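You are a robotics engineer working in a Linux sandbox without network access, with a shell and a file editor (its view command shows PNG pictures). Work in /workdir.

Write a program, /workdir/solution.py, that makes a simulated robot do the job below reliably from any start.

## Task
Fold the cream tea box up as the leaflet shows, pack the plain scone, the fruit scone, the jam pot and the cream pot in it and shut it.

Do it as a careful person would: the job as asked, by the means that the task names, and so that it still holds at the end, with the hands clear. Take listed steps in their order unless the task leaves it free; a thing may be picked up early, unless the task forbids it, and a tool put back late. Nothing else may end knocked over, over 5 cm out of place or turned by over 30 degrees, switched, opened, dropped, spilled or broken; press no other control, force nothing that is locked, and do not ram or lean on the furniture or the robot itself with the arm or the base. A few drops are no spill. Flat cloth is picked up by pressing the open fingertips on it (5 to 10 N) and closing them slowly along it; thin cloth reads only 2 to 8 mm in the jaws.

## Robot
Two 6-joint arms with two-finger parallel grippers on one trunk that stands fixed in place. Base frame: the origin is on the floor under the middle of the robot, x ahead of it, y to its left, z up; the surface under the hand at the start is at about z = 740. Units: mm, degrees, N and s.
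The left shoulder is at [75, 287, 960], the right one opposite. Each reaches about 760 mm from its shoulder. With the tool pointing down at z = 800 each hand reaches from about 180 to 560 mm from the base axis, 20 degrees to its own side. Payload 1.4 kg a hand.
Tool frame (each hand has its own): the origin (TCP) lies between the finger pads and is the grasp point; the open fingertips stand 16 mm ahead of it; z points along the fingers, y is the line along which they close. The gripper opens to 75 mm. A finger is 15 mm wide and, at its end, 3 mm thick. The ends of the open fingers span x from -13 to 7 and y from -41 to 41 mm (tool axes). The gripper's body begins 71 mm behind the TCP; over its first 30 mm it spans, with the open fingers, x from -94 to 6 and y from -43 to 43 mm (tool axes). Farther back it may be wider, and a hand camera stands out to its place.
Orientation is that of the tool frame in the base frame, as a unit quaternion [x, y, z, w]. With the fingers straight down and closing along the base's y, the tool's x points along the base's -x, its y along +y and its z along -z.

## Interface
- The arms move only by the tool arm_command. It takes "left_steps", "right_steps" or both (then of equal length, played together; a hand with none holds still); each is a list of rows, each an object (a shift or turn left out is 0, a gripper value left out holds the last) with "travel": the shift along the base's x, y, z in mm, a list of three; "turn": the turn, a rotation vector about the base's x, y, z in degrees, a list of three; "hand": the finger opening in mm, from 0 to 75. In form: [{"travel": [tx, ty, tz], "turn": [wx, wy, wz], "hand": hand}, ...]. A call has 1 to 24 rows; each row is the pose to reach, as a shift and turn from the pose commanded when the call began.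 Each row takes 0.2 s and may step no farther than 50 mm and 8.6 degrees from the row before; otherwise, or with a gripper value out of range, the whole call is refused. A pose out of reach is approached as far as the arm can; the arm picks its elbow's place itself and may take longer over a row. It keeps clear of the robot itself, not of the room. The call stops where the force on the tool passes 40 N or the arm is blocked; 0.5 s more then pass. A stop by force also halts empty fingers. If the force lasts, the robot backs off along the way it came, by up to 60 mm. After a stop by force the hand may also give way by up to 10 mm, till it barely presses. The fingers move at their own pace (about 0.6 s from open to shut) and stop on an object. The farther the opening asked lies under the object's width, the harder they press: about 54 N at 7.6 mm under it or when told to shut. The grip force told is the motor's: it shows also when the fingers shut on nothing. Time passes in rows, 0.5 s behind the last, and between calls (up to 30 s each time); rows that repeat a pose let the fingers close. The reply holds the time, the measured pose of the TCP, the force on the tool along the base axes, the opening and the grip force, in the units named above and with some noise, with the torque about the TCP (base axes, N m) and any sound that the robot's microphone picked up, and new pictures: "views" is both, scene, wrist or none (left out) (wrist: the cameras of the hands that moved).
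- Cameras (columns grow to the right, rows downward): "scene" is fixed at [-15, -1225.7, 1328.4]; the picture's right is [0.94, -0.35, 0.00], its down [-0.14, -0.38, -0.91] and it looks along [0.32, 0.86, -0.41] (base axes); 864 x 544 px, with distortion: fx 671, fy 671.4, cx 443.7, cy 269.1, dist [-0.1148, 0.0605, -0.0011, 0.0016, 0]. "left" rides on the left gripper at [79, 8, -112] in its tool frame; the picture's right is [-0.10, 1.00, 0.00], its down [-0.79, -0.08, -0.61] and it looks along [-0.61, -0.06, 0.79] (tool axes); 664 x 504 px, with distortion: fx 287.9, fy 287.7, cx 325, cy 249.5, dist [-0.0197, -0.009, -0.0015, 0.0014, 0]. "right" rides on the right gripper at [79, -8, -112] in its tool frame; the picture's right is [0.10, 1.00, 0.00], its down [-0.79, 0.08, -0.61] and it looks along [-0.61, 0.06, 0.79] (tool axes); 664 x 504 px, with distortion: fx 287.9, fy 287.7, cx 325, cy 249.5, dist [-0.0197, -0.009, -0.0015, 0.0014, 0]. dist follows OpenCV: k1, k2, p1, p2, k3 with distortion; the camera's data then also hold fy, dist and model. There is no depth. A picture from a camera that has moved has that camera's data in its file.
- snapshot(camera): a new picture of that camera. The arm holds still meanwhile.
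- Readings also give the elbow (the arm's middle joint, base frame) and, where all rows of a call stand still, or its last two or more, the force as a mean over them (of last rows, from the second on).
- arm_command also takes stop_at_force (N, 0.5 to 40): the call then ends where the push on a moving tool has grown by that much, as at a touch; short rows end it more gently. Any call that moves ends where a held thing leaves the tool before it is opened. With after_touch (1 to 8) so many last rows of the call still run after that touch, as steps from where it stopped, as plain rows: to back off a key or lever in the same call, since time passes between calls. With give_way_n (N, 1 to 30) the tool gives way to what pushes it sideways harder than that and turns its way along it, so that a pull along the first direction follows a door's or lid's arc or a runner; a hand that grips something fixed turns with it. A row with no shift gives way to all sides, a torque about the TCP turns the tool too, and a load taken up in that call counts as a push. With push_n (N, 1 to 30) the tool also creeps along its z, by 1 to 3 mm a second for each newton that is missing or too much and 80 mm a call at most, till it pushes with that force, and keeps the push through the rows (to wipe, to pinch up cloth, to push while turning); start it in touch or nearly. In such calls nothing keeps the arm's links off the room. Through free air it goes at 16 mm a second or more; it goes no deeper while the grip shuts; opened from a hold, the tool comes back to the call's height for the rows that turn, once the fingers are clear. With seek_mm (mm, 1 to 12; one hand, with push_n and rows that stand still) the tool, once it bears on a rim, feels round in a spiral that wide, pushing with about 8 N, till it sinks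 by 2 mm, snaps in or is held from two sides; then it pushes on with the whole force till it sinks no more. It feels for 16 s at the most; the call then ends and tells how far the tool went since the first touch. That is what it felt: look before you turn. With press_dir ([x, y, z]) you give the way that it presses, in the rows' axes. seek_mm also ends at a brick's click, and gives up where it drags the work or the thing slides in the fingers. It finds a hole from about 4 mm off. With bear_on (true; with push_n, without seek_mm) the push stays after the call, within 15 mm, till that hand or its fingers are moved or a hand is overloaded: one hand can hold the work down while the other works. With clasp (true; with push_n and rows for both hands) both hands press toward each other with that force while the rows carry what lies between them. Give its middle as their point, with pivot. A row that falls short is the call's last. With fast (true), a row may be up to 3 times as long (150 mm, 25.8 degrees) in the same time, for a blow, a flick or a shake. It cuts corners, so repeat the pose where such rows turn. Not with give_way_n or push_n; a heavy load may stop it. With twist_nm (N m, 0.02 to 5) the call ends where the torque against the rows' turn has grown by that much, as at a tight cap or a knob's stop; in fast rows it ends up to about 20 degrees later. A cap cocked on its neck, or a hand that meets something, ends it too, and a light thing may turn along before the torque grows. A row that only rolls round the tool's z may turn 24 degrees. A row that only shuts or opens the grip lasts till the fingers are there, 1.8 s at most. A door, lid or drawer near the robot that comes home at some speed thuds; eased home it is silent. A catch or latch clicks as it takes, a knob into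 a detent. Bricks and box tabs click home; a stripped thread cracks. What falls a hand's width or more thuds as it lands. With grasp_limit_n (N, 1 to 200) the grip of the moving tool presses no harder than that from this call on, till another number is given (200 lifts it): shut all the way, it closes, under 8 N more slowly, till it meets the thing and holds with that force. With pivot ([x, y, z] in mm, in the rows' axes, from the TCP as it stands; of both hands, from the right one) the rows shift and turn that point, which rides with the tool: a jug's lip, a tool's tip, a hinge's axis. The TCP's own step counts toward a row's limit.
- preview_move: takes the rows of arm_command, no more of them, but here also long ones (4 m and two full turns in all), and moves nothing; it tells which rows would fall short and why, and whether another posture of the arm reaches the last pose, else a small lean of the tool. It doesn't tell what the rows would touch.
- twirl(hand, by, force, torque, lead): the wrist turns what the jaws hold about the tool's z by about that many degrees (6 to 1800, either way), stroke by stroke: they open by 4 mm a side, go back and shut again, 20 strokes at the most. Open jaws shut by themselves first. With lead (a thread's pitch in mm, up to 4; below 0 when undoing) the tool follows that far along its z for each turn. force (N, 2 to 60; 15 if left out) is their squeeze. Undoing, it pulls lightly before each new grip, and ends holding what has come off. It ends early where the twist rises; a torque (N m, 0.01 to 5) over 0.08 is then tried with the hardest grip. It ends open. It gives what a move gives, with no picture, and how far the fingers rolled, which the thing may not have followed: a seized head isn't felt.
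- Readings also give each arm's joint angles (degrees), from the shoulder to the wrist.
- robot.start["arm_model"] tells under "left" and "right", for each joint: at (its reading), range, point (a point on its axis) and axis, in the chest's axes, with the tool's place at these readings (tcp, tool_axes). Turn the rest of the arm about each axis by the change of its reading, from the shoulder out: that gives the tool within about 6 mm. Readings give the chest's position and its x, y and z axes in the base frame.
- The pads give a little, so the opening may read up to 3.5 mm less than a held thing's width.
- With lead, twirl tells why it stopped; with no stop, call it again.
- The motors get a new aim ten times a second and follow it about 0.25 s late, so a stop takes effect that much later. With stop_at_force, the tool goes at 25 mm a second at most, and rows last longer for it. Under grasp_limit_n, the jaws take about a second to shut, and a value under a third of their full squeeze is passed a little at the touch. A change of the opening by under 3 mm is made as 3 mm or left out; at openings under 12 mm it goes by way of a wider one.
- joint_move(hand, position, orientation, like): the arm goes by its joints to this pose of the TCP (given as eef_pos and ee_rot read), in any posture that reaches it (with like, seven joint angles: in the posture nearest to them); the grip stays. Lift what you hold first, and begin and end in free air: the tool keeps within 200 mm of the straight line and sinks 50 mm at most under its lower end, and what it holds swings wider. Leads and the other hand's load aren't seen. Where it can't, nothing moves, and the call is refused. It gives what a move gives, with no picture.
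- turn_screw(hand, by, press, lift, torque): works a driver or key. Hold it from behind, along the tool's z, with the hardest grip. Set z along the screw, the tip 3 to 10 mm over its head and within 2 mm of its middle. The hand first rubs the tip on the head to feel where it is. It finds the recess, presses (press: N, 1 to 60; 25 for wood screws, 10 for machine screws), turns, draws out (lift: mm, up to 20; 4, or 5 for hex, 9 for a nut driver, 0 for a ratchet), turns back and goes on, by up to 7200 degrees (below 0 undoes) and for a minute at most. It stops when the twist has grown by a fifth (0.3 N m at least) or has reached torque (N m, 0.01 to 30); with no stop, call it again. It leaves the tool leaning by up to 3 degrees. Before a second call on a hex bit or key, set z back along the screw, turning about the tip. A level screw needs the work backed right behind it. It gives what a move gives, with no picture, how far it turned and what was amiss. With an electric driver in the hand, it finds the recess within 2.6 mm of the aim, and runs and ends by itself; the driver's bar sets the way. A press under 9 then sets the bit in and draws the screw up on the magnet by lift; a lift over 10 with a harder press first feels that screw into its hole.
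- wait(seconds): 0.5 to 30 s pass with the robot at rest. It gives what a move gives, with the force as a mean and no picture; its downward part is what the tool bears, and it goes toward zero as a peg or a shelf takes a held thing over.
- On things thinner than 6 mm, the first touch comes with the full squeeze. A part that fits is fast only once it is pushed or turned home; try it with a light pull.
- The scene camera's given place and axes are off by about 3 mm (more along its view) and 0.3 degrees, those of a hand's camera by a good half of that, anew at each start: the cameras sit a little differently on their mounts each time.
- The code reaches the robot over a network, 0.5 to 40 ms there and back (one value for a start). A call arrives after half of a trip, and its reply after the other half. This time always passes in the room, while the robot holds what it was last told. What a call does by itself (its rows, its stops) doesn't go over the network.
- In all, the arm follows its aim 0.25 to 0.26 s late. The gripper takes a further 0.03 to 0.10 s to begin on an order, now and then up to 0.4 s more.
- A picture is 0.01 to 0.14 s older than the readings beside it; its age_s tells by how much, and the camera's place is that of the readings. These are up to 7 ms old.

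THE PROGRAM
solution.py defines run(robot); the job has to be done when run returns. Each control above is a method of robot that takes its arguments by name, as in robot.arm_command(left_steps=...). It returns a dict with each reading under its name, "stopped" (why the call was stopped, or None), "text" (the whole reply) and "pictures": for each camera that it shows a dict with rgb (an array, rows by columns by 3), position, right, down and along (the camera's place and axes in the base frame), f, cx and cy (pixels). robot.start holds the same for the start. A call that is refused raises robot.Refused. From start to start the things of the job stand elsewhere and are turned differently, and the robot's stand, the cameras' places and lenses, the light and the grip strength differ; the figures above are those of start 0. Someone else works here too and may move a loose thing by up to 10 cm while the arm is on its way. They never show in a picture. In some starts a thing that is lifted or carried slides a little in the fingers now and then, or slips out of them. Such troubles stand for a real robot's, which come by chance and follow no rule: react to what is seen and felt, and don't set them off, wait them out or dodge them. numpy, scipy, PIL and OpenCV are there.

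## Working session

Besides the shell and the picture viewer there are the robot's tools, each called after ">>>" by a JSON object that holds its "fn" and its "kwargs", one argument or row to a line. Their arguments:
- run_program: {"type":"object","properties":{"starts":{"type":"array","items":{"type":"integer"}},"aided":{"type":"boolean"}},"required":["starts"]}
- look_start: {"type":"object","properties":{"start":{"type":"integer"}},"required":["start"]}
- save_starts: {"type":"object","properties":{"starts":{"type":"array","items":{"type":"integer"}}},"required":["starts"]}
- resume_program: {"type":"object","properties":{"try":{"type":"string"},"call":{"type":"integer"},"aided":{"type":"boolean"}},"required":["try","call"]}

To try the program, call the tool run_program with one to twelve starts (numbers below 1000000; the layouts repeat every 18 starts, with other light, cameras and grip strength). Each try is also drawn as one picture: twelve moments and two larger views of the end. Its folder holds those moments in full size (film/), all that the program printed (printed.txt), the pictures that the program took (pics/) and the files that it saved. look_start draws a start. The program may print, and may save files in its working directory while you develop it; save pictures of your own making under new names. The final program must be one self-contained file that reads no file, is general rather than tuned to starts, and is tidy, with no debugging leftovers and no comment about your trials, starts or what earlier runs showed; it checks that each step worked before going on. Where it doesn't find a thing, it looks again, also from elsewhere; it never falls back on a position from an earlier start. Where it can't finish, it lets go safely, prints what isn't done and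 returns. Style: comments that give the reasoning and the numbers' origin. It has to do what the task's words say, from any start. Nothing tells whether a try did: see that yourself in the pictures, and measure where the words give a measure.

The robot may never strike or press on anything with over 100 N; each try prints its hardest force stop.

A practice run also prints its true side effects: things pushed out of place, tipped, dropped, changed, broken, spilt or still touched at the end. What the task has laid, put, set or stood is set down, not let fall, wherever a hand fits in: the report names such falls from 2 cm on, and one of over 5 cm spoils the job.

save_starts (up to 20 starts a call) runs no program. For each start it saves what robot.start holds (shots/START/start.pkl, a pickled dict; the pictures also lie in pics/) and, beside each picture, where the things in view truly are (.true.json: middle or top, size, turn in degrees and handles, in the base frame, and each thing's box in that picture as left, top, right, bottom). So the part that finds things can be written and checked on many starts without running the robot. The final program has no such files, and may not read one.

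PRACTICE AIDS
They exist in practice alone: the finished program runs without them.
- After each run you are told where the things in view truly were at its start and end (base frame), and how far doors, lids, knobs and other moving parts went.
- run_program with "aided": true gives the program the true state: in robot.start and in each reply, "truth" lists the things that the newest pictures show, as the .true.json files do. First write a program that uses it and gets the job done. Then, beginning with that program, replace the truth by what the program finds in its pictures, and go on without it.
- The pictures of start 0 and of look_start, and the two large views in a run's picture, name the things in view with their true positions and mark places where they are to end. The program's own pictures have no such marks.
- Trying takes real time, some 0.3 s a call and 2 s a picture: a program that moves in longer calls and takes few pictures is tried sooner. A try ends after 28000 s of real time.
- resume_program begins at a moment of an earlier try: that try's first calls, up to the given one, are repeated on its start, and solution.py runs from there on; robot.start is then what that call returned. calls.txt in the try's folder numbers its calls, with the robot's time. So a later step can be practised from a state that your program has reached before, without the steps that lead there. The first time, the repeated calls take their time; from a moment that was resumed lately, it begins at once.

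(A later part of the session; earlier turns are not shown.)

```bash
cd /workdir; cat src/a_core.py
```

```text
import contextlib
import math
import re

import cv2
import numpy as np
from scipy.optimize import least_squares
from scipy.spatial.transform import Rotation

TABLE = 740.0                       # height of the table top
CARD = 2.7                          # thickness of the card
X, Y, Z = np.eye(3)
DOWN = np.diag([-1.0, 1.0, -1.0])   # fingers straight down, closing along y
TIP = np.array([0.0, 0.0, 16.0])    # the fingertips in the tool frame
HANDS = ('left', 'right')
SIGN = {'left': 1, 'right': -1}     # the side of the base's y that a hand lives on
OTHER = {'left': 'right', 'right': 'left'}


class Trouble(Exception):
    """A step did not work."""


def vec(*v):
    return np.array(v, float)


def unit(v):
    return v / np.linalg.norm(v)


def cos_sin(degrees):
    return math.cos(math.radians(degrees)), math.sin(math.radians(degrees))


def turn(axis, degrees):
    """Rotation matrix about a unit axis."""
    (c, s), (x, y, z) = cos_sin(degrees), axis
    k = np.array([[0, -z, y], [z, 0, -x], [-y, x, 0]])
    return np.eye(3) + s * k + (1 - c) * k @ k


def from_rotvec(degrees):
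    return Rotation.from_rotvec(degrees, degrees=True).as_matrix()


def to_rotvec(R):
    return Rotation.from_matrix(R).as_rotvec(degrees=True)


def orthonormal(M):
    u, _, v = np.linalg.svd(M)
    return u @ v


class Pose:
    """Place p and axes R of a tool or a frame; for a tool also the opening w (None: keep it)."""

    def __init__(self, p, R, w=None):
        self.p, self.R, self.w = np.array(p, float), R, w

    def at(self, point):
        return self.p + np.asarray(point, float) @ self.R.T

    def local(self, point):
        return (np.asarray(point, float) - self.p) @ self.R

    def shifted(self, by):
        return Pose(self.p + by, self.R, self.w)

    def opened(self, w):
        return Pose(self.p, self.R, w)

    def tool(self, place, R, point=TIP, w=None):
        """The tool pose that puts a point of the tool at a place; place and R are given in this frame."""
        R = self.R @ R
        return Pose(self.at(place) - R @ point, R, w)

    @property
    def yaw(self):
        return math.degrees(math.atan2(self.R[1, 0], self.R[0, 0]))


# ---------------------------------------------------------------- arms

class Arm:
    """One arm: its chain, its latest readings and how far these lie from the truth."""

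    JOINTS = [0, 1, 3, 4, 5, 6]     # the third of the seven readings belongs to no joint
    # Give of the joints in degrees per N m, from the lag under load: servo plus the flex that no reading shows.
    FLEX = vec(0.05, 0.05, 0.17, 1.1, 0.5, 0.5)
    GIVE = np.degrees(1 / vec(200, 350, 250, 15, 15, 9)) + FLEX
    # The faults that part the readings from the truth: joint offsets (6, degrees), sag under the arm's own weight
    # (4, degrees per N m), shifts of the shoulder and of the tool (3 + 3, mm), and the camera's shift and turn on
    # its mount (3 mm + 3 degrees). Each has a usual value and a spread.
    USUAL = np.r_[np.zeros(6), FLEX[1:5], np.zeros(12)]
    SPREAD = np.r_[1, 1, 1.5, 1.5, 1.5, 4, 0.05, 0.1, 0.4, 0.4, [5] * 3, [1.5] * 3, [2] * 3, [0.2] * 3]

    def __init__(self, start, hand):
        model, chest = start['arm_model'][hand], vec(*start['chest position'])
        self.hand = hand
        self.home = np.array(model['at'], float)[self.JOINTS]
        self.range = np.array(model['range'], float)[self.JOINTS]
        self.points = np.array(model['point'], float)[self.JOINTS] + chest
        self.axes = np.array([unit(a) for a in np.array(model['axis'], float)[self.JOINTS]])
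        self.tool = Pose(chest + model['tcp'], orthonormal(np.array(model['tool_axes'], float).T))
        self.fault = self.USUAL
        self.read(start)
        self.command = self.reading

    def read(self, reply):
        h = self.hand
        self.reading = Pose(reply[h + '_eef_pos'], Rotation.from_quat(reply[h + '_ee_rot']).as_matrix())
        self.q = np.array(reply[h + '_joint angles'], float)[self.JOINTS]
        self.force = np.array(reply[h + '_contact_force'], float)
        self.width = reply[h + '_width']

    def chain(self, q):
        """The tool's pose and each joint's point and axis at the joint angles q."""
        R, t, points, axes = np.eye(3), np.zeros(3), [], []
        for point, axis, angle in zip(self.points, self.axes, q - self.home):
            points.append(R @ point + t)
            axes.append(R @ axis)
            r = turn(axis, angle)
            t, R = t + R @ (point - r @ point), R @ r
        return Pose(R @ self.tool.p + t, R @ self.tool.R), np.array(points), np.array(axes)

    def solve(self, pose, q=None):
        """Joint angles for a pose, and the degrees left to the nearest joint end (below 0: out of reach)."""
        q = self.home if q is None else q
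        for _ in range(40):
            now, points, axes = self.chain(q)
            miss = np.r_[pose.p - now.p, 200 * np.radians(to_rotvec(pose.R @ now.R.T))]
            if np.abs(miss).max() < 0.1:
                return q, min((q - self.range[:, 0]).min(), (self.range[:, 1] - q).min())
            J = np.r_[np.cross(axes, now.p - points).T, 200 * axes.T]
            step = np.degrees(np.linalg.solve(J.T @ J + 25 * np.eye(6), J.T @ miss))
            q = q + step * min(1, 20 / np.abs(step).max())
        return q, -np.linalg.norm(miss)

    def effects(self, q):
        """6 x 16 matrix: how the first 16 faults shift (mm) and turn (degrees) the tool at the angles q."""
        pose, points, axes = self.chain(q)
        # Rough masses (kg) and centres of the links give the weight's torque on each joint.
        links = [(1, 1.2, (points[1] + points[2]) / 2), (2, 1.0, (points[2] + points[3]) / 2),
                 (3, 0.4, points[3]), (4, 0.4, points[4]), (5, 0.7, pose.at((-44, 0, -90)))]
        torque = [sum(m * np.cross(c - points[j], -9.81e-3 * Z) @ axes[j] for k, m, c in links if k >= j)
                  for j in range(1, 5)]
        J = np.r_[np.radians(np.cross(axes, pose.p - points)).T, axes.T]
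        return np.c_[J, J[:, 1:5] * torque, np.eye(6, 3), np.eye(6, 3) @ pose.R]

    def camera_effects(self, camera):
        """How all the faults shift and turn the hand's camera, which is now read to be at that place."""
        effects = self.effects(self.q)
        effects[:3] += np.radians(np.cross(effects[3:].T, camera - self.reading.p)).T
        return np.c_[effects, np.kron(np.eye(2), self.reading.R)]

    def corrected(self, pose, q, way=1):
        """The true pose for a read one (way 1), or the reading for a true one (way -1)."""
        e = way * self.effects(q) @ self.fault[:16]
        return Pose(pose.p + e[:3], from_rotvec(e[3:]) @ pose.R, pose.w)

    @property
    def pose(self):
        return self.corrected(self.reading, self.q)

    @property
    def aim(self):
        return self.corrected(self.command, self.q).opened(None)

    def as_read(self, pose):
        return self.corrected(pose, self.solve(pose, self.q)[0], -1)

    def pushing(self, pose, force, point=TIP):
        """The pose to command so that the soft arm stands at `pose` while `point` pushes with `force`."""
        q = self.solve(pose, self.q)[0]
        now, points, axes = self.chain(q)
        bent = self.chain(q + self.GIVE * (np.cross(axes, now.at(point) - points) @ force) / 1000)[0]
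        return Pose(pose.p + bent.p - now.p, bent.R @ now.R.T @ pose.R, pose.w)


class Body:
    """Moves both arms through true poses."""

    SAFE = TABLE + 68               # fingertips at this height clear the open tray and all the food

    def __init__(self, robot):
        self.robot = robot
        self.arms = {h: Arm(robot.start, h) for h in HANDS}
        self.clicks = 0

    def note(self, reply):
        for arm in self.arms.values():
            arm.read(reply)
        self.clicks += ' '.join(re.findall(r'heard:.*', reply['text'])).count('click')
        return reply

    def rows(self, hand, poses):
        now = self.arms[hand].command
        return [dict(travel=(p.p - now.p).tolist(), turn=to_rotvec(p.R @ now.R.T).tolist(),
                     **({} if p.w is None else {'hand': float(p.w)})) for p in poses]

    def paths(self, goals):
        """Goals (a pose or a list for each hand) as lists of equal length, in terms of the readings."""
        goals = {h: g if isinstance(g, list) else [g] for h, g in goals.items()}
        n = max(map(len, goals.values()))
        paths = {h: [self.arms[h].as_read(p) for p in g] for h, g in goals.items()}
        return {h: p + p[-1:] * (n - len(p)) for h, p in paths.items()}

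    def move(self, goals, step=12, twist=4, rest=0, carrying=False):
        """Straight lines through the goals at `step` mm and `twist` degrees a row, then `rest` rows still."""
        poses = {h: p + p[-1:] * rest for h, p in self.cut(self.paths(goals), step, twist).items()}
        while any(poses.values()):
            part = {h: p[:24] for h, p in poses.items()}
            reply = self.note(self.robot.arm_command(**{h + '_steps': self.rows(h, p) for h, p in part.items()}))
            stopped, short = reply['stopped'], [h for h in part if h + ' hand out of reach' in reply['text']]
            aims = {h: part[h][-1] if h in part else arm.command for h, arm in self.arms.items()}
            for h, arm in self.arms.items():
                # A call that was cut short leaves the command where the hand has got to, a stop that of both hands.
                arm.command = arm.reading if stopped or h in short else aims[h]
            if stopped and 'left the tool' in stopped and not carrying:
                # Card that touched both fingers for a moment counts as a held thing; the move goes on.
                row = int(re.search(r'stopped in row (\d+)', reply['text']).group(1))
                left = len(next(iter(poses.values()))) - row + 1
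                poses = self.cut({h: poses[h][-left:] if h in poses else [aims[h].opened(None)] * left for h in HANDS},
                                 step, twist)
            elif stopped or short:
                raise Trouble(stopped or f'the {short[0]} hand could not get there')
            else:
                poses = {h: p[24:] for h, p in poses.items()}

    def cut(self, paths, step, twist):
        """The paths, from the present commands on, cut into rows."""
        last = {h: self.arms[h].command for h in paths}
        poses = {h: [] for h in paths}
        for goal in (dict(zip(paths, g)) for g in zip(*paths.values())):
            spin = {h: to_rotvec(goal[h].R @ last[h].R.T) for h in goal}
            n = math.ceil(max(max(np.linalg.norm(goal[h].p - last[h].p) / step, np.linalg.norm(spin[h]) / twist, 0.1)
                              for h in goal) - 1e-6)
            for h in goal:
                poses[h] += [Pose(last[h].p + (goal[h].p - last[h].p) * i / n,
                                  from_rotvec(spin[h] * i / n) @ last[h].R, goal[h].w) for i in range(1, n + 1)]
            last = goal
        return poses

    def possible(self, goals):
        paths = self.paths(goals)
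        reply = self.robot.preview_move(**{h + '_steps': self.rows(h, p) for h, p in paths.items()})
        return 'fall short' not in reply['text']

    def routes(self, goals, heights):
        """Ways from here to the goals: up, across and down; first straight, then with the hands ever more apart."""
        for apart in (None, 0, 60, 130):
            way = {}
            for h, goal in goals.items():
                now, goal = self.arms[h].aim, goal[0] if isinstance(goal, list) else goal
                a, b = (p.shifted(Z * max(0, heights.get(h, self.SAFE) - p.at(TIP)[2])) for p in (now, goal))
                # The wrist cannot roll through half a turn from DOWN, so a wide roll goes by way of the middle.
                rolls = [Pose(p.p, p.R @ DOWN).yaw for p in (a, b)]
                half = (turn(Z, sum(rolls) / 2) @ DOWN if abs(rolls[0] - rolls[1]) > 100 else
                        from_rotvec(to_rotvec(b.R @ a.R.T) / 2) @ a.R)
                across = [Pose((a.p + b.p) / 2, half, goal.w)]
                if apart is not None:
                    # Between x = 300 and 390 a hand is clear of the trunk and well within reach.
                    across = [p.shifted(vec(np.clip(p.p[0], 300, 390) - p.p[0], SIGN[h] * apart, 0))
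                              for p in [a] + across + [b]]
                way[h] = [a] + across + [b, goal]
            yield way

    def travel(self, goals, **heights):
        """Go through free air to the goals. Where a goal is a list, go to its first pose once all are in reach."""
        later = {h: g[1:] if isinstance(g, list) else [] for h, g in goals.items()}
        for way in self.routes(goals, heights):
            if self.possible({h: way[h] + later[h] for h in way}):
                self.move(way, step=45, twist=8.3, rest=1)
                return self.settle(goals)
        raise Trouble('no way for the arms')

    def settle(self, hands):
        """In free air a hand rests within 4 mm of its command; if not, the command was lost track of."""
        lost = {h: arm.aim for h, arm in self.arms.items()
                if h in hands and np.linalg.norm(arm.command.p - arm.reading.p) > 6}
        if lost:
            self.wait(0.5)
            lost = {h: p for h, p in lost.items() if np.linalg.norm(self.arms[h].pose.p - p.p) > 5}
            for h in lost:
                self.arms[h].command = self.arms[h].reading
            if lost:
                self.move(lost)

    def grip(self, hand, width, limit=200):
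        self.note(self.robot.arm_command(**{hand + '_steps': [{'hand': width}] * 2}, grasp_limit_n=limit))
        return self.arms[hand].width

    def wait(self, seconds):
        self.note(self.robot.wait(seconds=seconds))
```

```bash
cd /workdir; cat src/b_sight.py
```

```text
# ---------------------------------------------------------------- the card

def mirrored(half):
    return [half[0]] + [(-x, y) for x, y in half] + half[:0:-1]


# Each panel's parent and its outline as the blank lies flat, the crease to the parent first. The box frame lies on
# the table under the middle of the base, with y toward the front wall. "Far" is its +x side, away from the robot.
PANELS = {'base': (None, mirrored([(84, -89), (84, 89)])),
          'front wall': ('base', mirrored([(85.2, 89), (85.2, 132)])),
          'wall top': ('front wall', mirrored([(81.5, 132), (81.5, 138.7)])),
          'inner wall': ('wall top', mirrored([(81.5, 138.7), (78, 178.4)])),
          'back wall': ('base', mirrored([(84, -89), (84, -132.2)])),
          'lid': ('back wall', mirrored([(79.5, -132.2), (79.5, -300.2)])),
          'flap': ('lid', mirrored([(75, -300.2), (63, -334.3)]))}
SIDES = {1: 'far', -1: 'near'}
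for s, side in SIDES.items():
    for name, parent, outline in (
            (' side', side + ' side', [(84, 85.6), (84, -85.6), (127, -85.6), (127, 85.6)]),
            (' front ear', side + ' side', [(125, 85.6), (86.4, 85.6), (86.4, 139.8), (116, 139.8), (125, 122)]),
            (' back ear', side + ' side', [(125, -85.6), (86.4, -85.6), (86.4, -135.6), (116, -135.6), (125, -118)]),
            (' wing', 'lid', [(79.5, -295), (79.5, -136.3), (92, -143.5), (104, -158), (113, -177), (113, -282.5)]),
            (' tab', 'inner wall', [(29, 178.4), (63, 178.4), (63, 181.2), (29, 181.2)])):
        PANELS[side + name] = ('base' if name == ' side' else parent, [(s * x, y) for x, y in outline])


class Card:
    """The blank as slabs on hinges. Their faces are white, and their cut edges as brown as the table."""

    def __init__(self):
        self.names = list(PANELS)
        self.parents = [parent and self.names.index(parent) for parent, _ in PANELS.values()]
        outlines = [np.c_[outline, np.full(len(outline), CARD / 2)] for _, outline in PANELS.values()]
        self.hinges = np.array([(o[0] + o[1]) / 2 for o in outlines])
        self.axes = np.array([unit(o[1] - o[0]) * np.sign(np.cross(o[1] - o[0], o[2] - o[0])[2]) for o in outlines])
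        self.carries = np.eye(len(outlines), dtype=bool)      # [panel, crease]: the crease swings the panel
        planes, marks = [], []
        for i, outline in enumerate(outlines):
            if i:
                self.carries[i] |= self.carries[self.parents[i]]
            creases = [j for j, name in enumerate(self.names) if j == i or self.parents[j] == i and 'tab' not in name]
            faces = [(*Z, CARD, True), (*-Z, 0, True)]
            for a, b in zip(outline, np.roll(outline, -1, 0)):
                along, length = unit(b - a), np.linalg.norm(b - a)
                out = np.cross(along, Z) * np.sign(np.cross(along, Z) @ (a - outline.mean(0)))
                folded = any(abs(self.axes[j] @ out) + abs((self.hinges[j] - a) @ out) < 0.1 for j in creases)
                faces.append((*out, out @ a, folded))
                marks += [(*(a + along * d + Z * z), *along, i)
                          for d in np.arange(length % 6 / 2 + 3, length - 2, 6) for z in (-CARD / 2, CARD / 2)]
            planes.append(faces + faces[:1] * (8 - len(faces)))
        self.planes, self.marks = np.array(planes, float), np.array(marks)

    def unmoved(self, creases):
        """Which panels none of these creases swings."""
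        return ~self.carries[:, [self.names.index(name) for name in creases]].any(1)

    def reach(self, crease):
        """How far from a crease the card that it swings extends."""
        i = self.names.index(crease)
        marks = self.marks[~self.unmoved([crease])[self.marks[:, 6].astype(int)], :3]
        return np.linalg.norm(np.cross(marks - self.hinges[i], self.axes[i]), axis=1).max()

    def points(self, frames, column=0):
        """The marks along all edges where they now are; with column 3, the edges' directions there."""
        panel = self.marks[:, 6].astype(int)
        turned = np.einsum('nij,nj->ni', frames[0][panel], self.marks[:, column:column + 3])
        return turned if column else turned + frames[1][panel]

    def frames(self, box, angles):
        """For each panel the turn and shift that take it from flat to where it is."""
        R, t = [box.R], [box.p]
        for name, parent, hinge, axis in list(zip(self.names, self.parents, self.hinges, self.axes))[1:]:
            R.append(R[parent] @ turn(axis, angles[name]))
            t.append(t[parent] + (R[parent] - R[-1]) @ hinge)
        return np.array(R), np.array(t)

    def cast(self, frames, origin, rays):
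        """How far along each ray it meets the card (inf: never), and whether the card is white there."""
        normals = np.einsum('pij,pfj->pfi', frames[0], self.planes[..., :3])
        room = self.planes[..., 3] + np.einsum('pfi,pi->pf', normals, frames[1] - origin)
        rate = (normals.reshape(-1, 3) @ rays.T + 1e-9).astype(np.float32).reshape(*room.shape, -1)
        reach = room[..., None].astype(np.float32) / rate
        entry = np.where(rate < 0, reach, 0)
        near = entry.max(1)
        near[near >= np.where(rate > 0, reach, np.inf).min(1)] = np.inf
        panel, each = near.argmin(0), np.arange(len(rays))
        depth = near[panel, each]
        return depth, np.isfinite(depth) & (self.planes[panel, entry[panel, :, each].argmax(1), 4] > 0)

    def edges(self, frames, view, anywhere=False):
        """Points where the view should show white card end: place, panel, pixel and the way out of the white."""
        panel = self.marks[:, 6].astype(int)
        place, along = self.points(frames), self.points(frames, 3)
        pixel = view.project(place)
        out = (view.project(place + along) - pixel) @ [[0, 1], [-1, 0]]
        out /= np.linalg.norm(out, axis=1)[:, None] + 1e-9
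        depth = view.camera.local(place)[:, 2]
        k = np.flatnonzero((np.isfinite(view.sample(view.white, pixel)) | anywhere) & (depth > 30))

        def beside(pixels):
            return self.cast(frames, view.camera.p, view.rays(pixel[k] + pixels * out[k]))

        (near, white), (far, also) = beside(0.3), beside(-0.3)
        out[k[white]] *= -1
        k = k[(white != also) & (np.minimum(near, far) > depth[k] - 4)]
        # Blur swallows a strip of white or of brown that is much under two pixels wide.
        k = k[beside(-2)[1] & ~beside(1.3)[1]]
        return place[k], panel[k], pixel[k], out[k]


# ---------------------------------------------------------------- pictures

class View:
    """A picture without its distortion. `slope` tells how the robot's faults shift and turn its camera."""

    def __init__(self, picture, slope):
        self.focal, self.middle = vec(picture['f'], picture['fy']), vec(picture['cx'], picture['cy'])
        lens = np.r_[np.c_[np.diag(self.focal), self.middle], [Z]]
        self.rgb = cv2.undistort(np.asarray(picture['rgb'], np.float32), lens, vec(*picture['dist']))
        self.given = Pose(picture['position'], orthonormal(np.c_[picture['right'], picture['down'], picture['along']]))
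        self.camera, self.slope = self.given, slope
        self.own = np.zeros(6)      # what is left over for this picture alone, chiefly play in the joints
        # Light and shade change the brightness tenfold but leave blue over red alone: about 0.47 on the wood,
        # 1.7 times that on the card and 3 times that on the trays.
        red, _, blue = np.moveaxis(cv2.GaussianBlur(self.rgb, (0, 0), 0.7) + 1, 2, 0)
        wood = (blue / red)[(blue < 0.62 * red) & (red > 90)]
        wood = np.median(wood) if len(wood) > 5000 else 0.47
        self.tint = blue / red / wood
        # The grippers are as grey as the card but far darker; thin dark lines are the card's own cut edges.
        dark = (red < np.where(self.tint > 1.2, 0.36, 0.27) * np.percentile(red, 90)).astype(np.uint8)
        self.dark = cv2.dilate(cv2.morphologyEx(dark, cv2.MORPH_OPEN, np.ones((7, 7))), np.ones((5, 5))) > 0
        self.white = np.where(self.dark | (self.tint > 2.3), np.nan, blue - 1.3 * wood * red).astype(np.float32)

    def aim(self, faults):
        twist = self.slope @ faults + self.own
        self.camera = Pose(self.given.p + twist[:3], from_rotvec(twist[3:]) @ self.given.R)

    def project(self, places):
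        seen = self.camera.local(places)
        return seen[..., :2] / np.maximum(seen[..., 2:], 1) * self.focal + self.middle

    def rays(self, pixels):
        flat = (pixels - self.middle) / self.focal
        return np.concatenate([flat, np.ones_like(flat[..., :1])], -1) @ self.camera.R.T

    def ground(self, pixels, height):
        rays = self.rays(pixels)
        return self.camera.p + rays * (height - self.camera.p[2]) / rays[..., 2:]

    @staticmethod
    def sample(image, pixels):
        """The image at the pixels; nan outside it."""
        if not pixels.size:
            return np.zeros(pixels.shape[:-1])
        grid = pixels.reshape(len(pixels), -1, 2).astype(np.float32)
        values = cv2.remap(image, grid, None, cv2.INTER_LINEAR, borderValue=(np.nan,) * 3)
        return values.reshape(pixels.shape[:-1] + image.shape[2:])

    def steps(self, pixels, out, radius):
        """Where within the radius the white ends, along `out`, and how clearly: 0 to 1, or nan if that is hidden."""
        offsets = np.arange(-radius - 2, radius + 2.1, 0.5)
        line = self.sample(self.white, pixels[:, None] + offsets[:, None] * out[:, None])
        inner, outer = line[:, :-6], line[:, 6:]
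        clear = np.nan_to_num((inner > 0) * (inner - outer) / (np.abs(inner) + np.abs(outer) + 8))
        drop = np.nan_to_num(line[:, 1:-5] - line[:, 5:-1])
        best, each = (drop * clear.clip(0))[:, 1:-1].argmax(1) + 1, np.arange(len(line))
        a, b, c = (drop[each, best + k] for k in (-1, 0, 1))
        offset = offsets[3 + best] + np.clip(0.25 * (c - a) / np.maximum(2 * b - a - c, 1e-3), -0.5, 0.5)
        return offset, np.where(np.isnan(inner + outer)[:, len(offsets) // 2 - 3], np.nan, clear[each, best])

    def rates(self, places, out):
        """Pixels along `out` for each mm that a place moves, and for each mm and degree that the camera does."""
        seen = self.camera.local(places)
        across = out * self.focal / seen[:, 2:]
        rate = np.c_[across, -(across * seen[:, :2]).sum(1) / seen[:, 2]] @ self.camera.R.T
        return rate, -np.c_[rate, np.radians(np.cross(places - self.camera.p, rate))]

    def fingertip(self, guess):
        """The pixel of the fingertip that points up the picture near the guess, or None."""
        grid = guess + np.stack(np.meshgrid(np.arange(-16, 16, 0.25), np.arange(-12, 22, 0.25)), -1)
        red = self.sample(self.rgb, grid)[..., 0]
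        finger, behind = np.percentile(red, 12), np.median(red[:40])
        count, labels = cv2.connectedComponents((red < (finger + behind) / 2).astype(np.uint8))
        rows, columns = np.nonzero(labels == np.bincount(labels[-1], minlength=count + 1)[1:].argmax() + 1)
        if behind < 2.2 * finger or not len(rows) or rows.min() == 0:
            return None
        # The tip is 3 mm, some 6 pixels, wide: its top 3 pixels cover about 18.
        top = rows < rows.min() + 12
        return grid[0, 0] + vec(columns[top].mean(), rows[top].mean()) / 4 if 10 < top.sum() / 16 < 26 else None


class Sight:
    """Keeps the box's pose, its creases' angles and the robot's faults in step with the pictures."""

    SLOTS = {'left': slice(0, 22), 'right': slice(22, 44), 'scene': slice(44, 50)}
    FINGERTIP = vec(4.5, 39.55, 16)    # what a hand's camera sees as the end of an open finger

    def __init__(self, arms):
        self.arms, self.card, self.levers = arms, Card(), {}
        self.box = self.kept = None     # the pose being worked out, and the one that the last look ended with
        self.angles = dict.fromkeys(self.card.names[1:], 0.0)
        self.faults = np.r_[Arm.USUAL, Arm.USUAL, np.zeros(6)]
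        # Covariance of the faults and of the box's x, y and yaw.
        self.doubt = np.diag(np.r_[Arm.SPREAD, Arm.SPREAD, [4] * 3, [0.3] * 3, 30, 30, 10] ** 2)
        for hand, arm in arms.items():
            arm.fault = self.faults[self.SLOTS[hand]]

    def view(self, camera, picture):
        view, arm = View(picture, np.zeros((6, len(self.faults)))), self.arms.get(camera)
        if arm:
            # The camera's place is reckoned from the tool's, so that the two cannot drift apart.
            view.given.p = arm.reading.p - view.given.R @ self.levers.setdefault(camera, view.given.local(arm.reading.p))
        view.slope[:, self.SLOTS[camera]] = arm.camera_effects(view.given.p) if arm else np.eye(6)
        view.aim(self.faults)
        return view

    def mount(self, hand, view):
        """Learn from the open fingertips in its picture how a hand's camera sits. Tells whether both showed."""
        arm, mount = self.arms[hand], np.arange(len(self.faults))[self.SLOTS[hand]][-6:]
        view.camera = view.given
        tips = arm.reading.at([self.FINGERTIP * (1, k, 1) for k in (-1, 1)])
        guesses = view.project(tips)
        found = [view.fingertip(guess) for guess in guesses]
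        seen = arm.width > 74 and all(pixel is not None for pixel in found)
        if seen:
            J = np.zeros((4, len(self.doubt)))
            J[:, mount] = view.rates(tips.repeat(2, 0), np.tile(np.eye(2), (2, 1)))[1] @ view.slope[:, mount]
            gain = self.doubt @ J.T @ np.linalg.inv(J @ self.doubt @ J.T + 0.5 ** 2 * np.eye(4))
            self.faults += gain[:-3] @ ((found - guesses).ravel() - J[:, :-3] @ self.faults)
            self.doubt -= gain @ J @ self.doubt
        view.aim(self.faults)
        return seen

    def release(self, box):
        """Forget where the box was; it is now somewhere near this pose."""
        self.box = self.kept = box
        self.doubt[-3:], self.doubt[:, -3:] = 0, 0
        self.doubt[-3:, -3:] = np.diag(vec(30, 30, 10) ** 2)

    def align(self, view, shift, swing):
        """Shift and turn a view's camera, whose place is not yet known well, until it sees the box where it is."""
        box = self.search([view], self.box, shift, swing)[0]
        view.own += np.r_[self.box.at(box.local(view.camera.p)) - view.camera.p, 0, 0, self.box.yaw - box.yaw]
        view.aim(self.faults)

    def search(self, views, box, shift, swing, leave=()):
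        """The pose within `shift` mm and `swing` degrees of the box that best puts card inside its outline and
        table outside, and the share of the outline where that holds."""
        counts = self.card.unmoved(leave)
        for margin, step, twist in ((8, 10, 3), (3, 2.5, 0.75)):
            frames = self.card.frames(box, self.angles)
            grid = np.arange(-shift, shift + 0.1, step)
            shifts = np.stack(np.meshgrid(grid, grid, 0), -1).reshape(-1, 3).astype(np.float32)
            turns = np.arange(-swing, swing + 0.1, twist)
            score, count = np.zeros((len(turns), len(shifts))), 1
            for view in views:
                places, panel, _, out = self.card.edges(frames, view, anywhere=True)
                out = margin * out @ view.camera.R[:, :2].T
                (_, white), (depth, _) = (self.card.cast(frames, view.camera.p, places + k * out - view.camera.p)
                                          for k in (-1, 1))
                pairs = np.stack([places - out, places + out])[:, white & np.isinf(depth) & counts[panel]][:, ::2]
                colour = np.where(np.isnan(view.white), np.nan, np.log(view.tint.clip(1.05, 1.6)) / 0.42).astype(np.float32)
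                for i, angle in enumerate(turns):
                    turned = box.p + (pairs - box.p) @ turn(Z, angle).T
                    inner, outer = (view.sample(colour, view.project(shifts[:, None] + p)) for p in turned)
                    score[i] += np.nansum(inner - outer, 1)
                count += pairs.shape[1]
            i, k = np.unravel_index(score.argmax(), score.shape)
            box, shift, swing = Pose(box.p + shifts[k], turn(Z, turns[i]) @ box.R), step, twist
        return box, score.max() / count

    def scan(self, views, trials):
        """Of the trial angles, adopt those whose edges the views show best."""
        def score(trial):
            frames = self.card.frames(self.box, {**self.angles, **trial})
            total = 0
            for view in views:
                offset, clear = view.steps(*self.card.edges(frames, view)[2:], 2.5)
                total += np.nansum(np.minimum(clear, 0.6) * (1 - (offset / 4) ** 2) - 0.25)
            return total

        self.angles.update(max(trials, key=score))

    def fit(self, views, radii, leave=(), learn=True):
        """Bring faults, pose and angles into the best agreement with the edges, seeking these ever nearer.
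        Panels swung by the creases in `leave` don't count. Gives the share of edges met in each view."""
        names, n = self.card.names, len(self.faults)
        first = n + 2 + len(names)
        # Unknowns: faults, box (x, y, yaw), angles, each view's own twist. A crease that was folded creeps.
        creep = [0.01 if 'tab' in name else 0.5 if abs(self.angles[name]) < 3 else 3 for name in names[1:]]
        prior = np.diag(np.r_[np.zeros(n), 0.3, 0.3, 0.1, creep, ([0.8] * 3 + [0.2] * 3) * len(views)] ** 2)
        prior[:n + 3, :n + 3] += self.doubt
        weight, faults = np.linalg.inv(prior), self.faults.copy()
        moved = np.r_[np.zeros(first), np.ravel([view.own for view in views])]
        moved[n:n + 3] = *(self.box.p - self.kept.p)[:2], to_rotvec(self.box.R @ self.kept.R.T)[2]
        counts = self.card.unmoved(leave)
        for radius in radii:
            R, t = frames = self.card.frames(self.box, self.angles)
            axes, hinges = np.einsum('pij,pj->pi', R, self.card.axes), np.einsum('pij,pj->pi', R, self.card.hinges) + t
            axes[0], hinges[0] = Z, self.box.p
            rows, misses, shares = [], [], []
            for i, view in enumerate(views):
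                places, panel, pixels, out = self.card.edges(frames, view)
                offset, clear = view.steps(pixels, out, radius)
                k = (clear > 0.3) & counts[panel]
                shares.append((k & (np.abs(offset) < 1.2)).sum() / ((np.isfinite(clear) & counts[panel]).sum() + 10))
                rate, twist = view.rates(places[k], out[k])
                swing = np.einsum('npi,ni->np', np.cross(axes, places[k, None] - hinges), rate)
                J = np.zeros((k.sum(), len(moved)))
                J[:, :first] = np.c_[twist @ view.slope, rate[:, :2], np.radians(swing) * self.card.carries[panel[k]]]
                J[:, first + 6 * i:first + 6 * i + 6] = twist
                rows.append(J)
                misses.append(offset[k])
            J, miss, step = np.concatenate(rows), np.concatenate(misses), np.zeros(len(moved))
            scale = max(0.6, radius / 4)
            for _ in range(4):
                # Cauchy weights: an edge that belongs to something else pulls hardly at all.
                trust = 1 / (scale ** 2 + (miss - J @ step) ** 2) / 2
                normal = J.T @ (J * trust[:, None]) + weight
                step = np.linalg.solve(normal, J.T @ (trust * miss) - weight @ moved)
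            moved += step
            self.box = Pose(self.box.p + (*step[n:n + 2], 0), turn(Z, step[n + 2]) @ self.box.R)
            for name, change in zip(names[1:], step[n + 3:first]):
                self.angles[name] += change
            for view, own in zip(views, moved[first:].reshape(-1, 6)):
                view.own = own.copy()
                view.aim(faults + moved[:n])
        if learn:
            self.faults += moved[:n]
            self.kept, self.doubt = self.box, np.linalg.inv(normal)[:n + 3, :n + 3]
        else:
            for view in views:
                view.own += view.slope @ moved[:n]
        return shares

    def update(self, views, creases=()):
        """Take in new views, with the angles of these creases unknown. Tells whether they showed the box."""
        angles, kept = dict(self.angles), self.kept
        found = self.search(views, kept, 120, 21, creases)[0]
        # The search is good to a few mm, so a box that seems to have moved less than 10 is taken to lie still.
        if np.linalg.norm(found.p - kept.p) > 10 or abs(found.yaw - kept.yaw) > 3 or self.doubt[-1, -1] > 50:
            self.release(found)
        self.fit(views, (9, 6, 3), creases, learn=False)
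        for name in creases:
            low, high = (-60, 130) if 'ear' in name else (-6, 110)
            self.scan(views, [{name: angle} for angle in np.arange(low, high, math.degrees(4 / self.card.reach(name)))])
        if max(self.fit(views, (4, 3, 2), learn=False)) < 0.5:
            self.angles.update(angles)
            self.release(kept)
            return False
        self.fit(views, (2, 2))
        return True


class Room:
    """The table seen from above: where its near edge runs and how much free space there is at each place."""

    CELL = 3
    XS, YS = np.arange(150, 720, CELL), np.arange(-630, 630, CELL)

    def __init__(self, sight, views):
        grid = np.stack(np.meshgrid(self.XS, self.YS, TABLE, indexing='ij'), -1)[:, :, 0]
        tints, rises = [], []
        for view in views:
            pixels = view.project(grid)
            tints.append(view.sample(np.where(view.dark, np.nan, view.tint).astype(np.float32), pixels))
            # The floor is wood too, but darker and duller than the table.
            red, _, blue = np.moveaxis(view.sample(view.rgb, pixels), 2, 0)
            glow = np.where(tints[-1] < 1.45, np.log(np.maximum(red - blue, 5)), np.nan)[:, np.abs(self.YS) < 300]
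            rises.append((glow[4:] + glow[3:-1] - glow[1:-3] - glow[:-4]).clip(-1, 1) / 2)
        rises = np.concatenate(rises, 1)[self.XS[2:-2] < sight.box.p[0]]
        rise = np.nansum(rises, 1) / (np.isfinite(rises).sum(1) + 60)
        # The grain gives steps of up to 0.1, the edge 0.2 or more. An edge out of view is too near to matter.
        self.edge = self.XS[rise.argmax() + 2] if rise.max() > 0.14 else 0
        above = sight.box.p + 5000 * Z
        blank = sight.card.cast(sight.card.frames(sight.box, sight.angles), above, (grid - above).reshape(-1, 3))[0]
        blank = cv2.dilate(np.isfinite(blank).reshape(grid.shape[:2]).astype(np.uint8), np.ones((3, 3)))
        # Whatever most views don't show as wood is in the way, unless it is the blank or lies off the table.
        taken = (np.ma.median(np.ma.masked_invalid(tints), 0).filled(0) > 1.33) & (blank == 0)
        taken[self.XS < self.edge] = False
        taken = cv2.morphologyEx(taken.astype(np.uint8), cv2.MORPH_OPEN, np.ones((5, 5)))
        inside, outside = (cv2.distanceTransform(mask, cv2.DIST_L2, 5) for mask in (taken, 1 - taken))
        self.free = self.CELL * (outside - inside)

    def clearance(self, places):
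        cells = np.rint((places[:, :2] - (self.XS[0], self.YS[0])) / self.CELL).astype(int)
        return self.free[tuple(cells.clip(0, np.array(self.free.shape) - 1).T)].min()
```

```bash
cd /workdir; cat src/c_fold.py
```

```text
# ---------------------------------------------------------------- folding

def stance(hand, across, tilt=0, lean=0, toe=0):
    """Tool axes in the box frame. The jaws close along `across`. The tool's top goes `lean` degrees toward its
    camera, which sits on the hand's own side or toward the robot, and `tilt` degrees the way of `across`;
    `toe` turns the camera's side away from it."""
    R = DOWN if abs(across[1]) > 0.5 else turn(Z, -90 * SIGN[hand]) @ DOWN
    return (turn(np.cross(Z, across), tilt) @ turn(np.cross(across, R[:, 0]), toe)
            @ turn(np.cross(Z, R[:, 0]), lean) @ R)


def corner(R, side=None, width=0):
    """The lowest point of the pad on that side, in the tool frame; the tip is 13 mm wide."""
    return vec(np.clip(40 * -R[2, 0], -6, 7), 0 if side is None else np.sign(R[:, 1] @ side) * width / 2, TIP[2])


class Worker(Body):
    """Looks at the box and brings the hands to it. Places, axes and forces are given in the frame of the box."""

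    def __init__(self, robot):
        super().__init__(robot)
        self.sight = Sight(self.arms)
        self.angles = self.sight.angles
        self.room = self.lift_off = None

    @property
    def box(self):
        return self.sight.box

    def outline(self):
        return self.sight.card.points(self.sight.card.frames(Pose(np.zeros(3), np.eye(3)), self.angles))

    def views(self, cameras=HANDS):
        return [self.sight.view(c, self.robot.snapshot(camera=c)['pictures'][c]) for c in cameras]

    def survey(self):
        """Find the blank, learn the arms' faults from how it looks in three unlike postures, and map the table."""
        sight, views = self.sight, []
        postures = [lambda h: Pose((300, 150 * SIGN[h], TABLE + 245), DOWN, 75),
                    lambda h: Pose((370, 310 * SIGN[h], TABLE + 210), turn(Z, 35 * SIGN[h]) @ DOWN, 75),
                    lambda h: Pose((380, 170 * SIGN[h] - 20, TABLE + 160), stance(h, X, 0, 10), 75)]
        for posture in postures + postures:
            self.travel({h: posture(h) for h in HANDS}, left=TABLE + 170, right=TABLE + 170)
            pair = self.views()
            for hand, view in zip(HANDS, pair):
                sight.mount(hand, view)
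            if not views:
                anywhere = [sight.search([view], Pose((430, 0, TABLE), np.eye(3)), 220, 60) for view in pair]
                sight.release(max(anywhere, key=lambda found: found[1])[0])
            for view in pair:
                sight.align(view, 40, 6)
            if min(sight.fit(pair, (14, 10, 6, 4, 2), learn=False)) > 0.5:
                sight.fit(pair, (2, 2))
                views += pair
            elif views:
                sight.release(sight.search(pair, sight.kept, 120, 21)[0])
            if len(views) == 6:
                break
        if len(views) < 4:
            raise Trouble('the blank is not to be seen')
        self.room = Room(sight, views)

    def look(self, *creases, cameras=HANDS):
        return self.sight.update(self.views(cameras), creases)

    def inspect(self, *creases):
        """After work on the box: look down on it with both hands to see where it lies and how these creases stand."""
        card = self.sight.card
        middle = np.clip(np.mean([card.hinges[card.names.index(name), 1] for name in creases] or [-50]), -100, 10)
        top = TABLE + max(138, self.outline()[:, 2].max() + 50)
        for y, z, lean in ((middle, top, (top - TABLE - 138) / 10), (-60, max(top, TABLE + 240), 8)):
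            self.sight.release(self.box)
            spot = self.box.at((-38 - 7 * lean, y, 0))
            self.travel({h: Pose((max(spot[0], 290), spot[1] + 120 * SIGN[h], z), stance(h, Y, 0, lean), 75) for h in HANDS},
                        **dict.fromkeys(HANDS, top - 55))
            if self.look(*creases):
                return
        if not self.look(*creases, cameras=HANDS + ('scene',)):
            raise Trouble('the box is not to be seen')

    def approach(self, goals, **heights):
        """Travel to poses just over the box and look again, for it may have been moved meanwhile."""
        before = self.box
        self.travel(goals, **heights)
        if self.look() and (np.linalg.norm(self.box.p - before.p) > 12 or abs(self.box.yaw - before.yaw) > 4):
            raise Trouble('the box has been moved')

    def place(self, hand, spot, R, point=TIP, width=None, force=None):
        """The command that puts a point of the tool on a spot, where it pushes with a force."""
        pose = self.box.tool(spot, R, point, width)
        return pose if force is None else self.arms[hand].pushing(pose, self.box.R @ force, point)

    def rise(self, *hands, height=Body.SAFE):
        now = {h: self.arms[h].pose for h in hands}
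        self.move({h: p.shifted(Z * max(5, height - p.at(TIP)[2])) for h, p in now.items()}, step=20)

    def retreat(self):
        """After trouble: take the force off, let go of the card and draw both hands straight back."""
        for back, opening in ((0, 0), (4, 14), (45, 0)):
            for arm in self.arms.values():
                arm.command = arm.reading
            with contextlib.suppress(Trouble):
                self.move({h: arm.pose.shifted(-back * arm.pose.R[:, 2]).opened(min(75, arm.width + opening) if opening else None)
                           for h, arm in self.arms.items()}, rest=2)

    def strain(self, box, outline, held, finger, slack):
        """By about how many mm a pose of the box is amiss for a step that presses on the spot `held` and has a
        finger beside the card at `finger`. With slack, a pose that will just do counts as good."""
        (x, y, _), (held, finger), edge = box.p, box.at([(*held, 0), (*finger, 0)]), self.room.edge
        lacks = [18 - self.room.clearance(box.at(outline)), 22 - self.room.clearance(finger[None]),
                 # The hands meet the trunk with their tips nearer than 245. A finger must not land on the table's edge.
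                 253 - min(held[0], finger[0]), edge + 17 - held[0], 19 - abs(finger[0] - edge)]
        # The arms have most freedom with the box square to them, 397 ahead and 25 to the left.
        return (sum(max(0, lack - slack) for lack in lacks) + 2 * max(0, abs(box.yaw) - 0.7 * slack) +
                0.3 * max(0, abs(x - 397) - 2 * slack) + 0.1 * max(0, abs(y - 25) - 4 * slack))

    def lay(self, held, finger=(0, 0)):
        """Slide the box, if need be, to where the next step has room."""
        outline = self.outline()[::4]
        goal = min((Pose((x, y, TABLE), np.eye(3)) for x in range(340, 450, 4) for y in range(-70, 130, 6)),
                   key=lambda box: self.strain(box, outline, held, finger, 0))
        for _ in range(4):
            if self.strain(self.box, outline, held, finger, 7) < self.strain(goal, outline, held, finger, 7) + 3:
                return
            self.slide(goal)
            self.inspect()

    def slide(self, goal):
        """Draw the box to a pose with the shut fingers of both hands pressed on its base and its lid."""
        spots = {'left': vec(-10, 40, CARD), 'right': vec(-10, -205, CARD)}
        R = {h: stance(h, X, 0, 15) for h in HANDS}

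        def on(box, h):
            return Pose(box.at(spots[h]) - R[h] @ corner(R[h]), R[h], 0)

        self.approach({h: on(self.box, h).shifted(25 * Z) for h in HANDS})
        paths = {}
        for h, arm in self.arms.items():
            # The card slides under two thirds of the pressing force, and the fingers creep on it meanwhile.
            here, there, point = on(self.box, h), on(goal, h), corner(R[h])
            way = there.p - here.p
            force = 4 * way / max(10, np.linalg.norm(way)) - 5 * Z
            paths[h] = [here, arm.pushing(here, -5 * Z, point), arm.pushing(there.shifted(way / 8), force, point)]
        self.move(paths, step=9, rest=2)
        self.move({h: arm.pose for h, arm in self.arms.items()})
        self.rise(*HANDS)
        self.sight.release(goal)


class Folder(Worker):
    """The moves that fold the card. A crease yields at about 195 N mm and springs back to 0.6 of its widest angle."""

    def over(self, hand, spot, lean=31):
        """The pose from which the shut fingers come down to hold a spot of flat card."""
        R = stance(hand, X, 0, lean)
        return self.place(hand, vec(*spot, CARD)[:3] + 27 * Z, R, corner(R), 0)

    def hold(self, hand, spot, lean=31, force=28):
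        """Press the card down, with the force set by the reading, well short of the arm's stop at 40 N."""
        R = stance(hand, X, 0, lean)
        spot, point, asked = vec(*spot, CARD)[:3], corner(R), force - 12
        on = self.place(hand, spot, R, point)
        self.move({hand: [on, self.place(hand, spot, R, point, force=-asked * Z)]}, rest=1)
        asked += force - self.arms[hand].force[2]
        self.move({hand: self.place(hand, spot, R, point, force=-asked * Z)})
        self.lift_off = {hand: [on, on.shifted(12 * Z)]}

    def let_go(self, **options):
        self.move(self.lift_off, **options)
        self.rise(*HANDS)

    def touch(self, hand, pose, force=7):
        """Lower a hand to a pose on the table; gives the height to add for that force. Past the table's edge: -5."""
        arm = self.arms[hand]
        self.move({hand: pose.shifted(9 * Z)}, rest=2)
        free = arm.force[2]
        for z in np.arange(0, -9, -2.5):
            self.move({hand: pose.shifted(z * Z)}, step=5, rest=2)
            if arm.force[2] - free > 4:
                return z + (arm.force[2] - free - force) / 1.6
        return -5

    def peel(self):
        """Start the far side's crease. Nothing can get under flat card, and a pad that bears on an edge lifts only
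        2 or 3 N before it slips. So the far side is held down and the near edge lifted: a lever of 211 mm."""
        hand, held, edge, length, width, push = 'right', (104, 55), vec(-127, -20, 0), 211, 45, 5.5

        def at(angle, tilt, force=push, z=5, off=0):
            R, (c, s) = stance(hand, -X, tilt, 25, 22), cos_sin(angle)
            along, normal = Z * s - X * c, Z * c + X * s
            return self.place(hand, edge + X * length + along * (length + off) + Z * (floor + z), R,
                              corner(R, -X, width), width, normal * min(1.3, angle / 8, force) - along * force)

        floor = 0
        self.lay(held, (-132, -20))
        self.approach({'left': self.over('left', held), hand: at(0, 9, 0, 30, 6)})
        self.hold('left', held)
        floor = self.touch(hand, at(0, 9, 0, 0, 6))
        # The first pass, with the edge on the very tip, holds to about 33 degrees. It leaves the edge a little
        # in the air, so that the second gets further under it.
        for end, tilt in ((27, 9), (44, 15)):
            self.move({hand: [at(0, tilt, 0, 15, 8), at(0, tilt, 0, 0, 6)]})
            self.move({hand: [at(0, tilt, push * k, 0) for k in (0, 0.5, 1)]}, rest=1)
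            # The tip sticks to the table short of the edge until it is nearly unloaded, so the start is slow.
            self.move({hand: at(0, tilt, z=12)}, step=1.5)
            self.move({hand: [at(a, tilt) for a in np.linspace(5, end, 6)]}, step=9)
            self.wait(3)
            self.move({hand: [at(0.7 * end, tilt), at(0.45 * end, tilt, push / 2), at(0.25 * end, tilt, 0, off=18)]},
                      step=18)
        self.let_go(step=4)

    def sweep(self, hand, held, hinge, out, length, start, end, press=0, lean=33, width=60, away=31, inset=12):
        """Fold a panel whose edge stands off the table: a pad bears on the edge and pushes it up and over."""
        other, stiff, hinge = OTHER[hand], 195 / length, vec(*hinge, CARD / 2)
        R = stance(hand, out, 10, lean)
        point = corner(R, out, width)
        r = length - inset
        depth = np.clip(length * cos_sin(start)[1] - 2, 5, inset)     # of the fingertip under the edge

        def at(angle, share=1.0, off=0):
            c, s = cos_sin(angle)
            along, normal = out * c + Z * s, Z * c - out * s
            if angle < 90:
                spot = hinge + out * (length * c + CARD / 2 * s) + Z * min(length * s - depth, r)
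                force = stiff * (Z * np.clip((1 - 1.3 * s) / c, 0, 1) - out * np.interp(angle, (50, 90), (1.3, 1)))
            else:
                spot = hinge + r * along - normal * CARD / 2
                force = normal * (stiff * np.interp(angle, (90, 120), (1, length / r)) +
                                  np.interp(angle, (132, 143), (0, press)))
            # A crease that has been folded before is soft until it is back where it was then.
            soft = np.clip((angle - start + 10) / (0.67 * start), 0.3, 1) if start > 35 else 1
            return self.place(hand, spot + off * out, R, point, force=force * share * soft)

        self.lay(held, (hinge + out * (length * cos_sin(start)[0] + 5))[:2])
        self.approach({other: self.over(other, held, away), hand: at(start, 0, 9).shifted(30 * Z).opened(width)})
        self.hold(other, held, away)
        self.move({hand: [at(start, 0, 9), at(start, 0), at(start + 2)]}, step=8)
        self.move({hand: [at(a) for a in np.linspace(start + 10, end, 10)]}, step=6)
        self.wait(10)       # the crease takes its set in this time
        self.move({hand: [at(end * 0.85, 0.6), at(end * 0.7, 0.3), at(end * 0.55, 0, 12)]})
        self.let_go()

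    def tip(self, hand, side, y, held, hinge, out, end, follow=1.0, lean=30):
        """Start a crease: the other hand holds the panel flat while this one takes a side wall and tips the box up."""
        other, R = OTHER[hand], stance(hand, X, 0, lean)

        def at(angle, off=0):
            spot = vec(*hinge, CARD / 2) + turn(np.cross(Z, out), angle) @ (vec(side * 85.5, y, 17) - (*hinge, CARD / 2))
            return self.place(hand, spot - off * R[:, 2], turn(np.cross(Z, out), angle * follow) @ R, corner(R))

        self.lay(held)
        self.approach({other: self.over(other, held), hand: at(0, 45).opened(44)})
        self.move({hand: at(0)}, rest=1)
        self.grip(hand, 0, 30)
        self.hold(other, held, force=24)
        self.move({hand: [at(a) for a in np.linspace(0, end, 7)[1:]]}, step=10)
        self.wait(4)
        self.move({hand: [at(0.75 * end), at(0.45 * end)]})
        self.move({hand: [at(0.35 * end), at(0.2 * end), at(0)],
                   other: self.lift_off[other] + [self.lift_off[other][-1].shifted(15 * Z)]})
        self.grip(hand, 44)
        self.move({hand: at(0, 40)}, step=20)
        self.rise(*HANDS)

    def ears(self, hand, sides, end):
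        """Turn the ears at this hand's end of the box in, with the shut fingers for a peg."""
        other, way, radius = OTHER[hand], SIGN[hand], 38

        def at(side, angle, share=1.0, off=0):
            c, s = cos_sin(angle)
            along, normal = way * Y * c - side * X * s, -way * Y * s - side * X * c
            # Pushed high up, the side wall would lean in and jam the ear on the card under it: the tip leads, low down.
            R = stance(hand, X * side, np.interp(angle, (-45, 0, 35, 80, 130), (5, 17, 17, 0, -10)), 31)
            # The fingers' slanting edge meets the ear's top 16 mm ahead of their lowest corner.
            spot = vec(side * 85.5, way * (90.6 + min(9 * s, 25 * s)), 9) + radius * along - (CARD / 2 + 5 + off) * normal
            # An ear's short crease yields at 70 N mm.
            return self.place(hand, spot, R, corner(R), 0, normal * share * np.interp(angle, (-30, 10), (0, 70 / radius)))

        held = (0, -50 * way)
        self.lay(held, (120, 90 * way))
        self.approach({other: self.over(other, held), hand: at(sides[0], -45, 0, 9).shifted(50 * Z)})
        self.hold(other, held, force=24)
        for side in sides:
            beside, back = at(side, -45, 0, 9), at(side, 80, 0, 5)
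            self.move({hand: [beside.shifted(43 * Z), beside]}, step=25)
            self.move({hand: [at(side, a) for a in (*range(-30, 131, 20), end)]}, step=9)
            self.wait(8)
            self.move({hand: [at(side, 130, 0.6), at(side, 100, 0.2), back, back.shifted(40 * Z)]})
        self.let_go()

    def nudge(self, side, inward):
        """Push a side wall upright. Its crease holds it anywhere within 5 degrees of where it would spring to."""
        R = stance('left', X, 0, 31)

        def path(*spots):
            return [self.place('left', vec(side * x, 65, z), R, corner(R), 0) for x, z in spots]

        self.approach({'right': self.over('right', (0, -50)), 'left': path((116, 60))})
        self.hold('right', (0, -50), force=24)
        self.move({'left': path((116, 22), (84 - inward, 22))}, step=14, rest=1)
        self.move({'left': path((110, 22), (110, 60))}, step=14)
        self.let_go()

    def roll(self, start):
        """Raise the front wall and roll the inner wall over and down: the inner finger leads the inner wall round,
        while the outer one comes to stand behind the front wall, so that shutting the jaws drives the tabs home."""
        hand, held, reach = 'left', (0, -55), 27

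        def ray(angle):
            return vec(0, *cos_sin(angle))

        def pose(spot, tilt, width, force):
            return self.place(hand, spot, stance(hand, Y, tilt), vec(0, -width / 2 - 1.5, TIP[2]), width, force)

        def raising(angle, share=1.0, off=0):
            tilt = np.interp(angle, (30, 90), (35, 25))
            edge = vec(0, 89 + off, CARD / 2) + 89.4 * ray(angle)
            # The finger's back, which tapers by 10 degrees, bears on the edge 12 mm above the tip.
            return pose(edge - 12 * ray(100 - tilt) + 2.8 * ray(10 - tilt), tilt, np.interp(angle, (50, 90), (0, 50)),
                        ray(190 - tilt) * np.interp(angle, (20, 60), (5, 3)) * share)

        def rolling(angle):
            tilt = np.interp(angle, (60, 90, 135), (25, 20, 8))
            crease = vec(0, 89, 44.3) + 6.7 * ray(90 + min(90, 0.8 * angle))
            spot = crease + reach * ray(90 + angle) + 2.8 * ray(angle)
            # The outer finger passes the top of the front wall 10 mm off, then closes in on it.
            behind = np.interp(angle, (90, 118), (101, 92))
            width = min(50, (behind - spot[1]) / cos_sin(tilt)[0] - 1.5) if angle > 60 else 50
            return pose(spot, tilt, width, -ray(angle) * 195 / reach * (1, angle < 90, 1))

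        self.lay(held, (0, 188))
        self.approach({'right': self.over('right', held), hand: raising(start, 0, 14).shifted(35 * Z)})
        self.hold('right', held)
        self.move({hand: [raising(start, 0, 14), raising(start, 0)]}, step=8)
        self.move({hand: [raising(a) for a in np.linspace(start, 50, 4)]}, step=8)
        self.move({hand: [raising(a) for a in np.linspace(62, 90, 6)]}, step=8)
        self.move({hand: [rolling(a) for a in range(0, 91, 15)]}, step=5)
        # The jaws answer sooner than the arm, so each opening is given one row late.
        self.move({hand: [rolling(min(a, 135)).opened(rolling(a - 7.5).w) for a in np.arange(97.5, 143, 7.5)]})
        self.clinch()

    def clinch(self):
        """With the left jaws astride the rolled wall, pinch its foot so that the tabs scrape along to their slots."""
        def astride(y, z, width=None):
            return self.place('left', vec(0, y, z), DOWN, width=width)

        # The tabs are longer than the wall is high: the inner wall swings in a little raised, then is drawn down.
        self.move({'left': [astride(79, 18, 29), astride(79, 9, 29)]}, step=4, rest=1)
        self.move({'left': astride(82, 9, 22)})
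        self.grip('left', 0, 30)
        self.grip('left', 0)
        self.move({'left': astride(85.6, 5)})
        self.move({'left': astride(85.6, 12)})
        self.grip('left', 50)
        self.let_go()

    def latch(self, x, force):
        """Press the top of the rolled wall down; the tabs click as they enter the slots."""
        spot = (x, 84.5, 45.7)
        self.approach({'left': self.over('left', spot, 0)})
        self.hold('left', spot, 0, force)
        self.wait(1)
        self.let_go()
```

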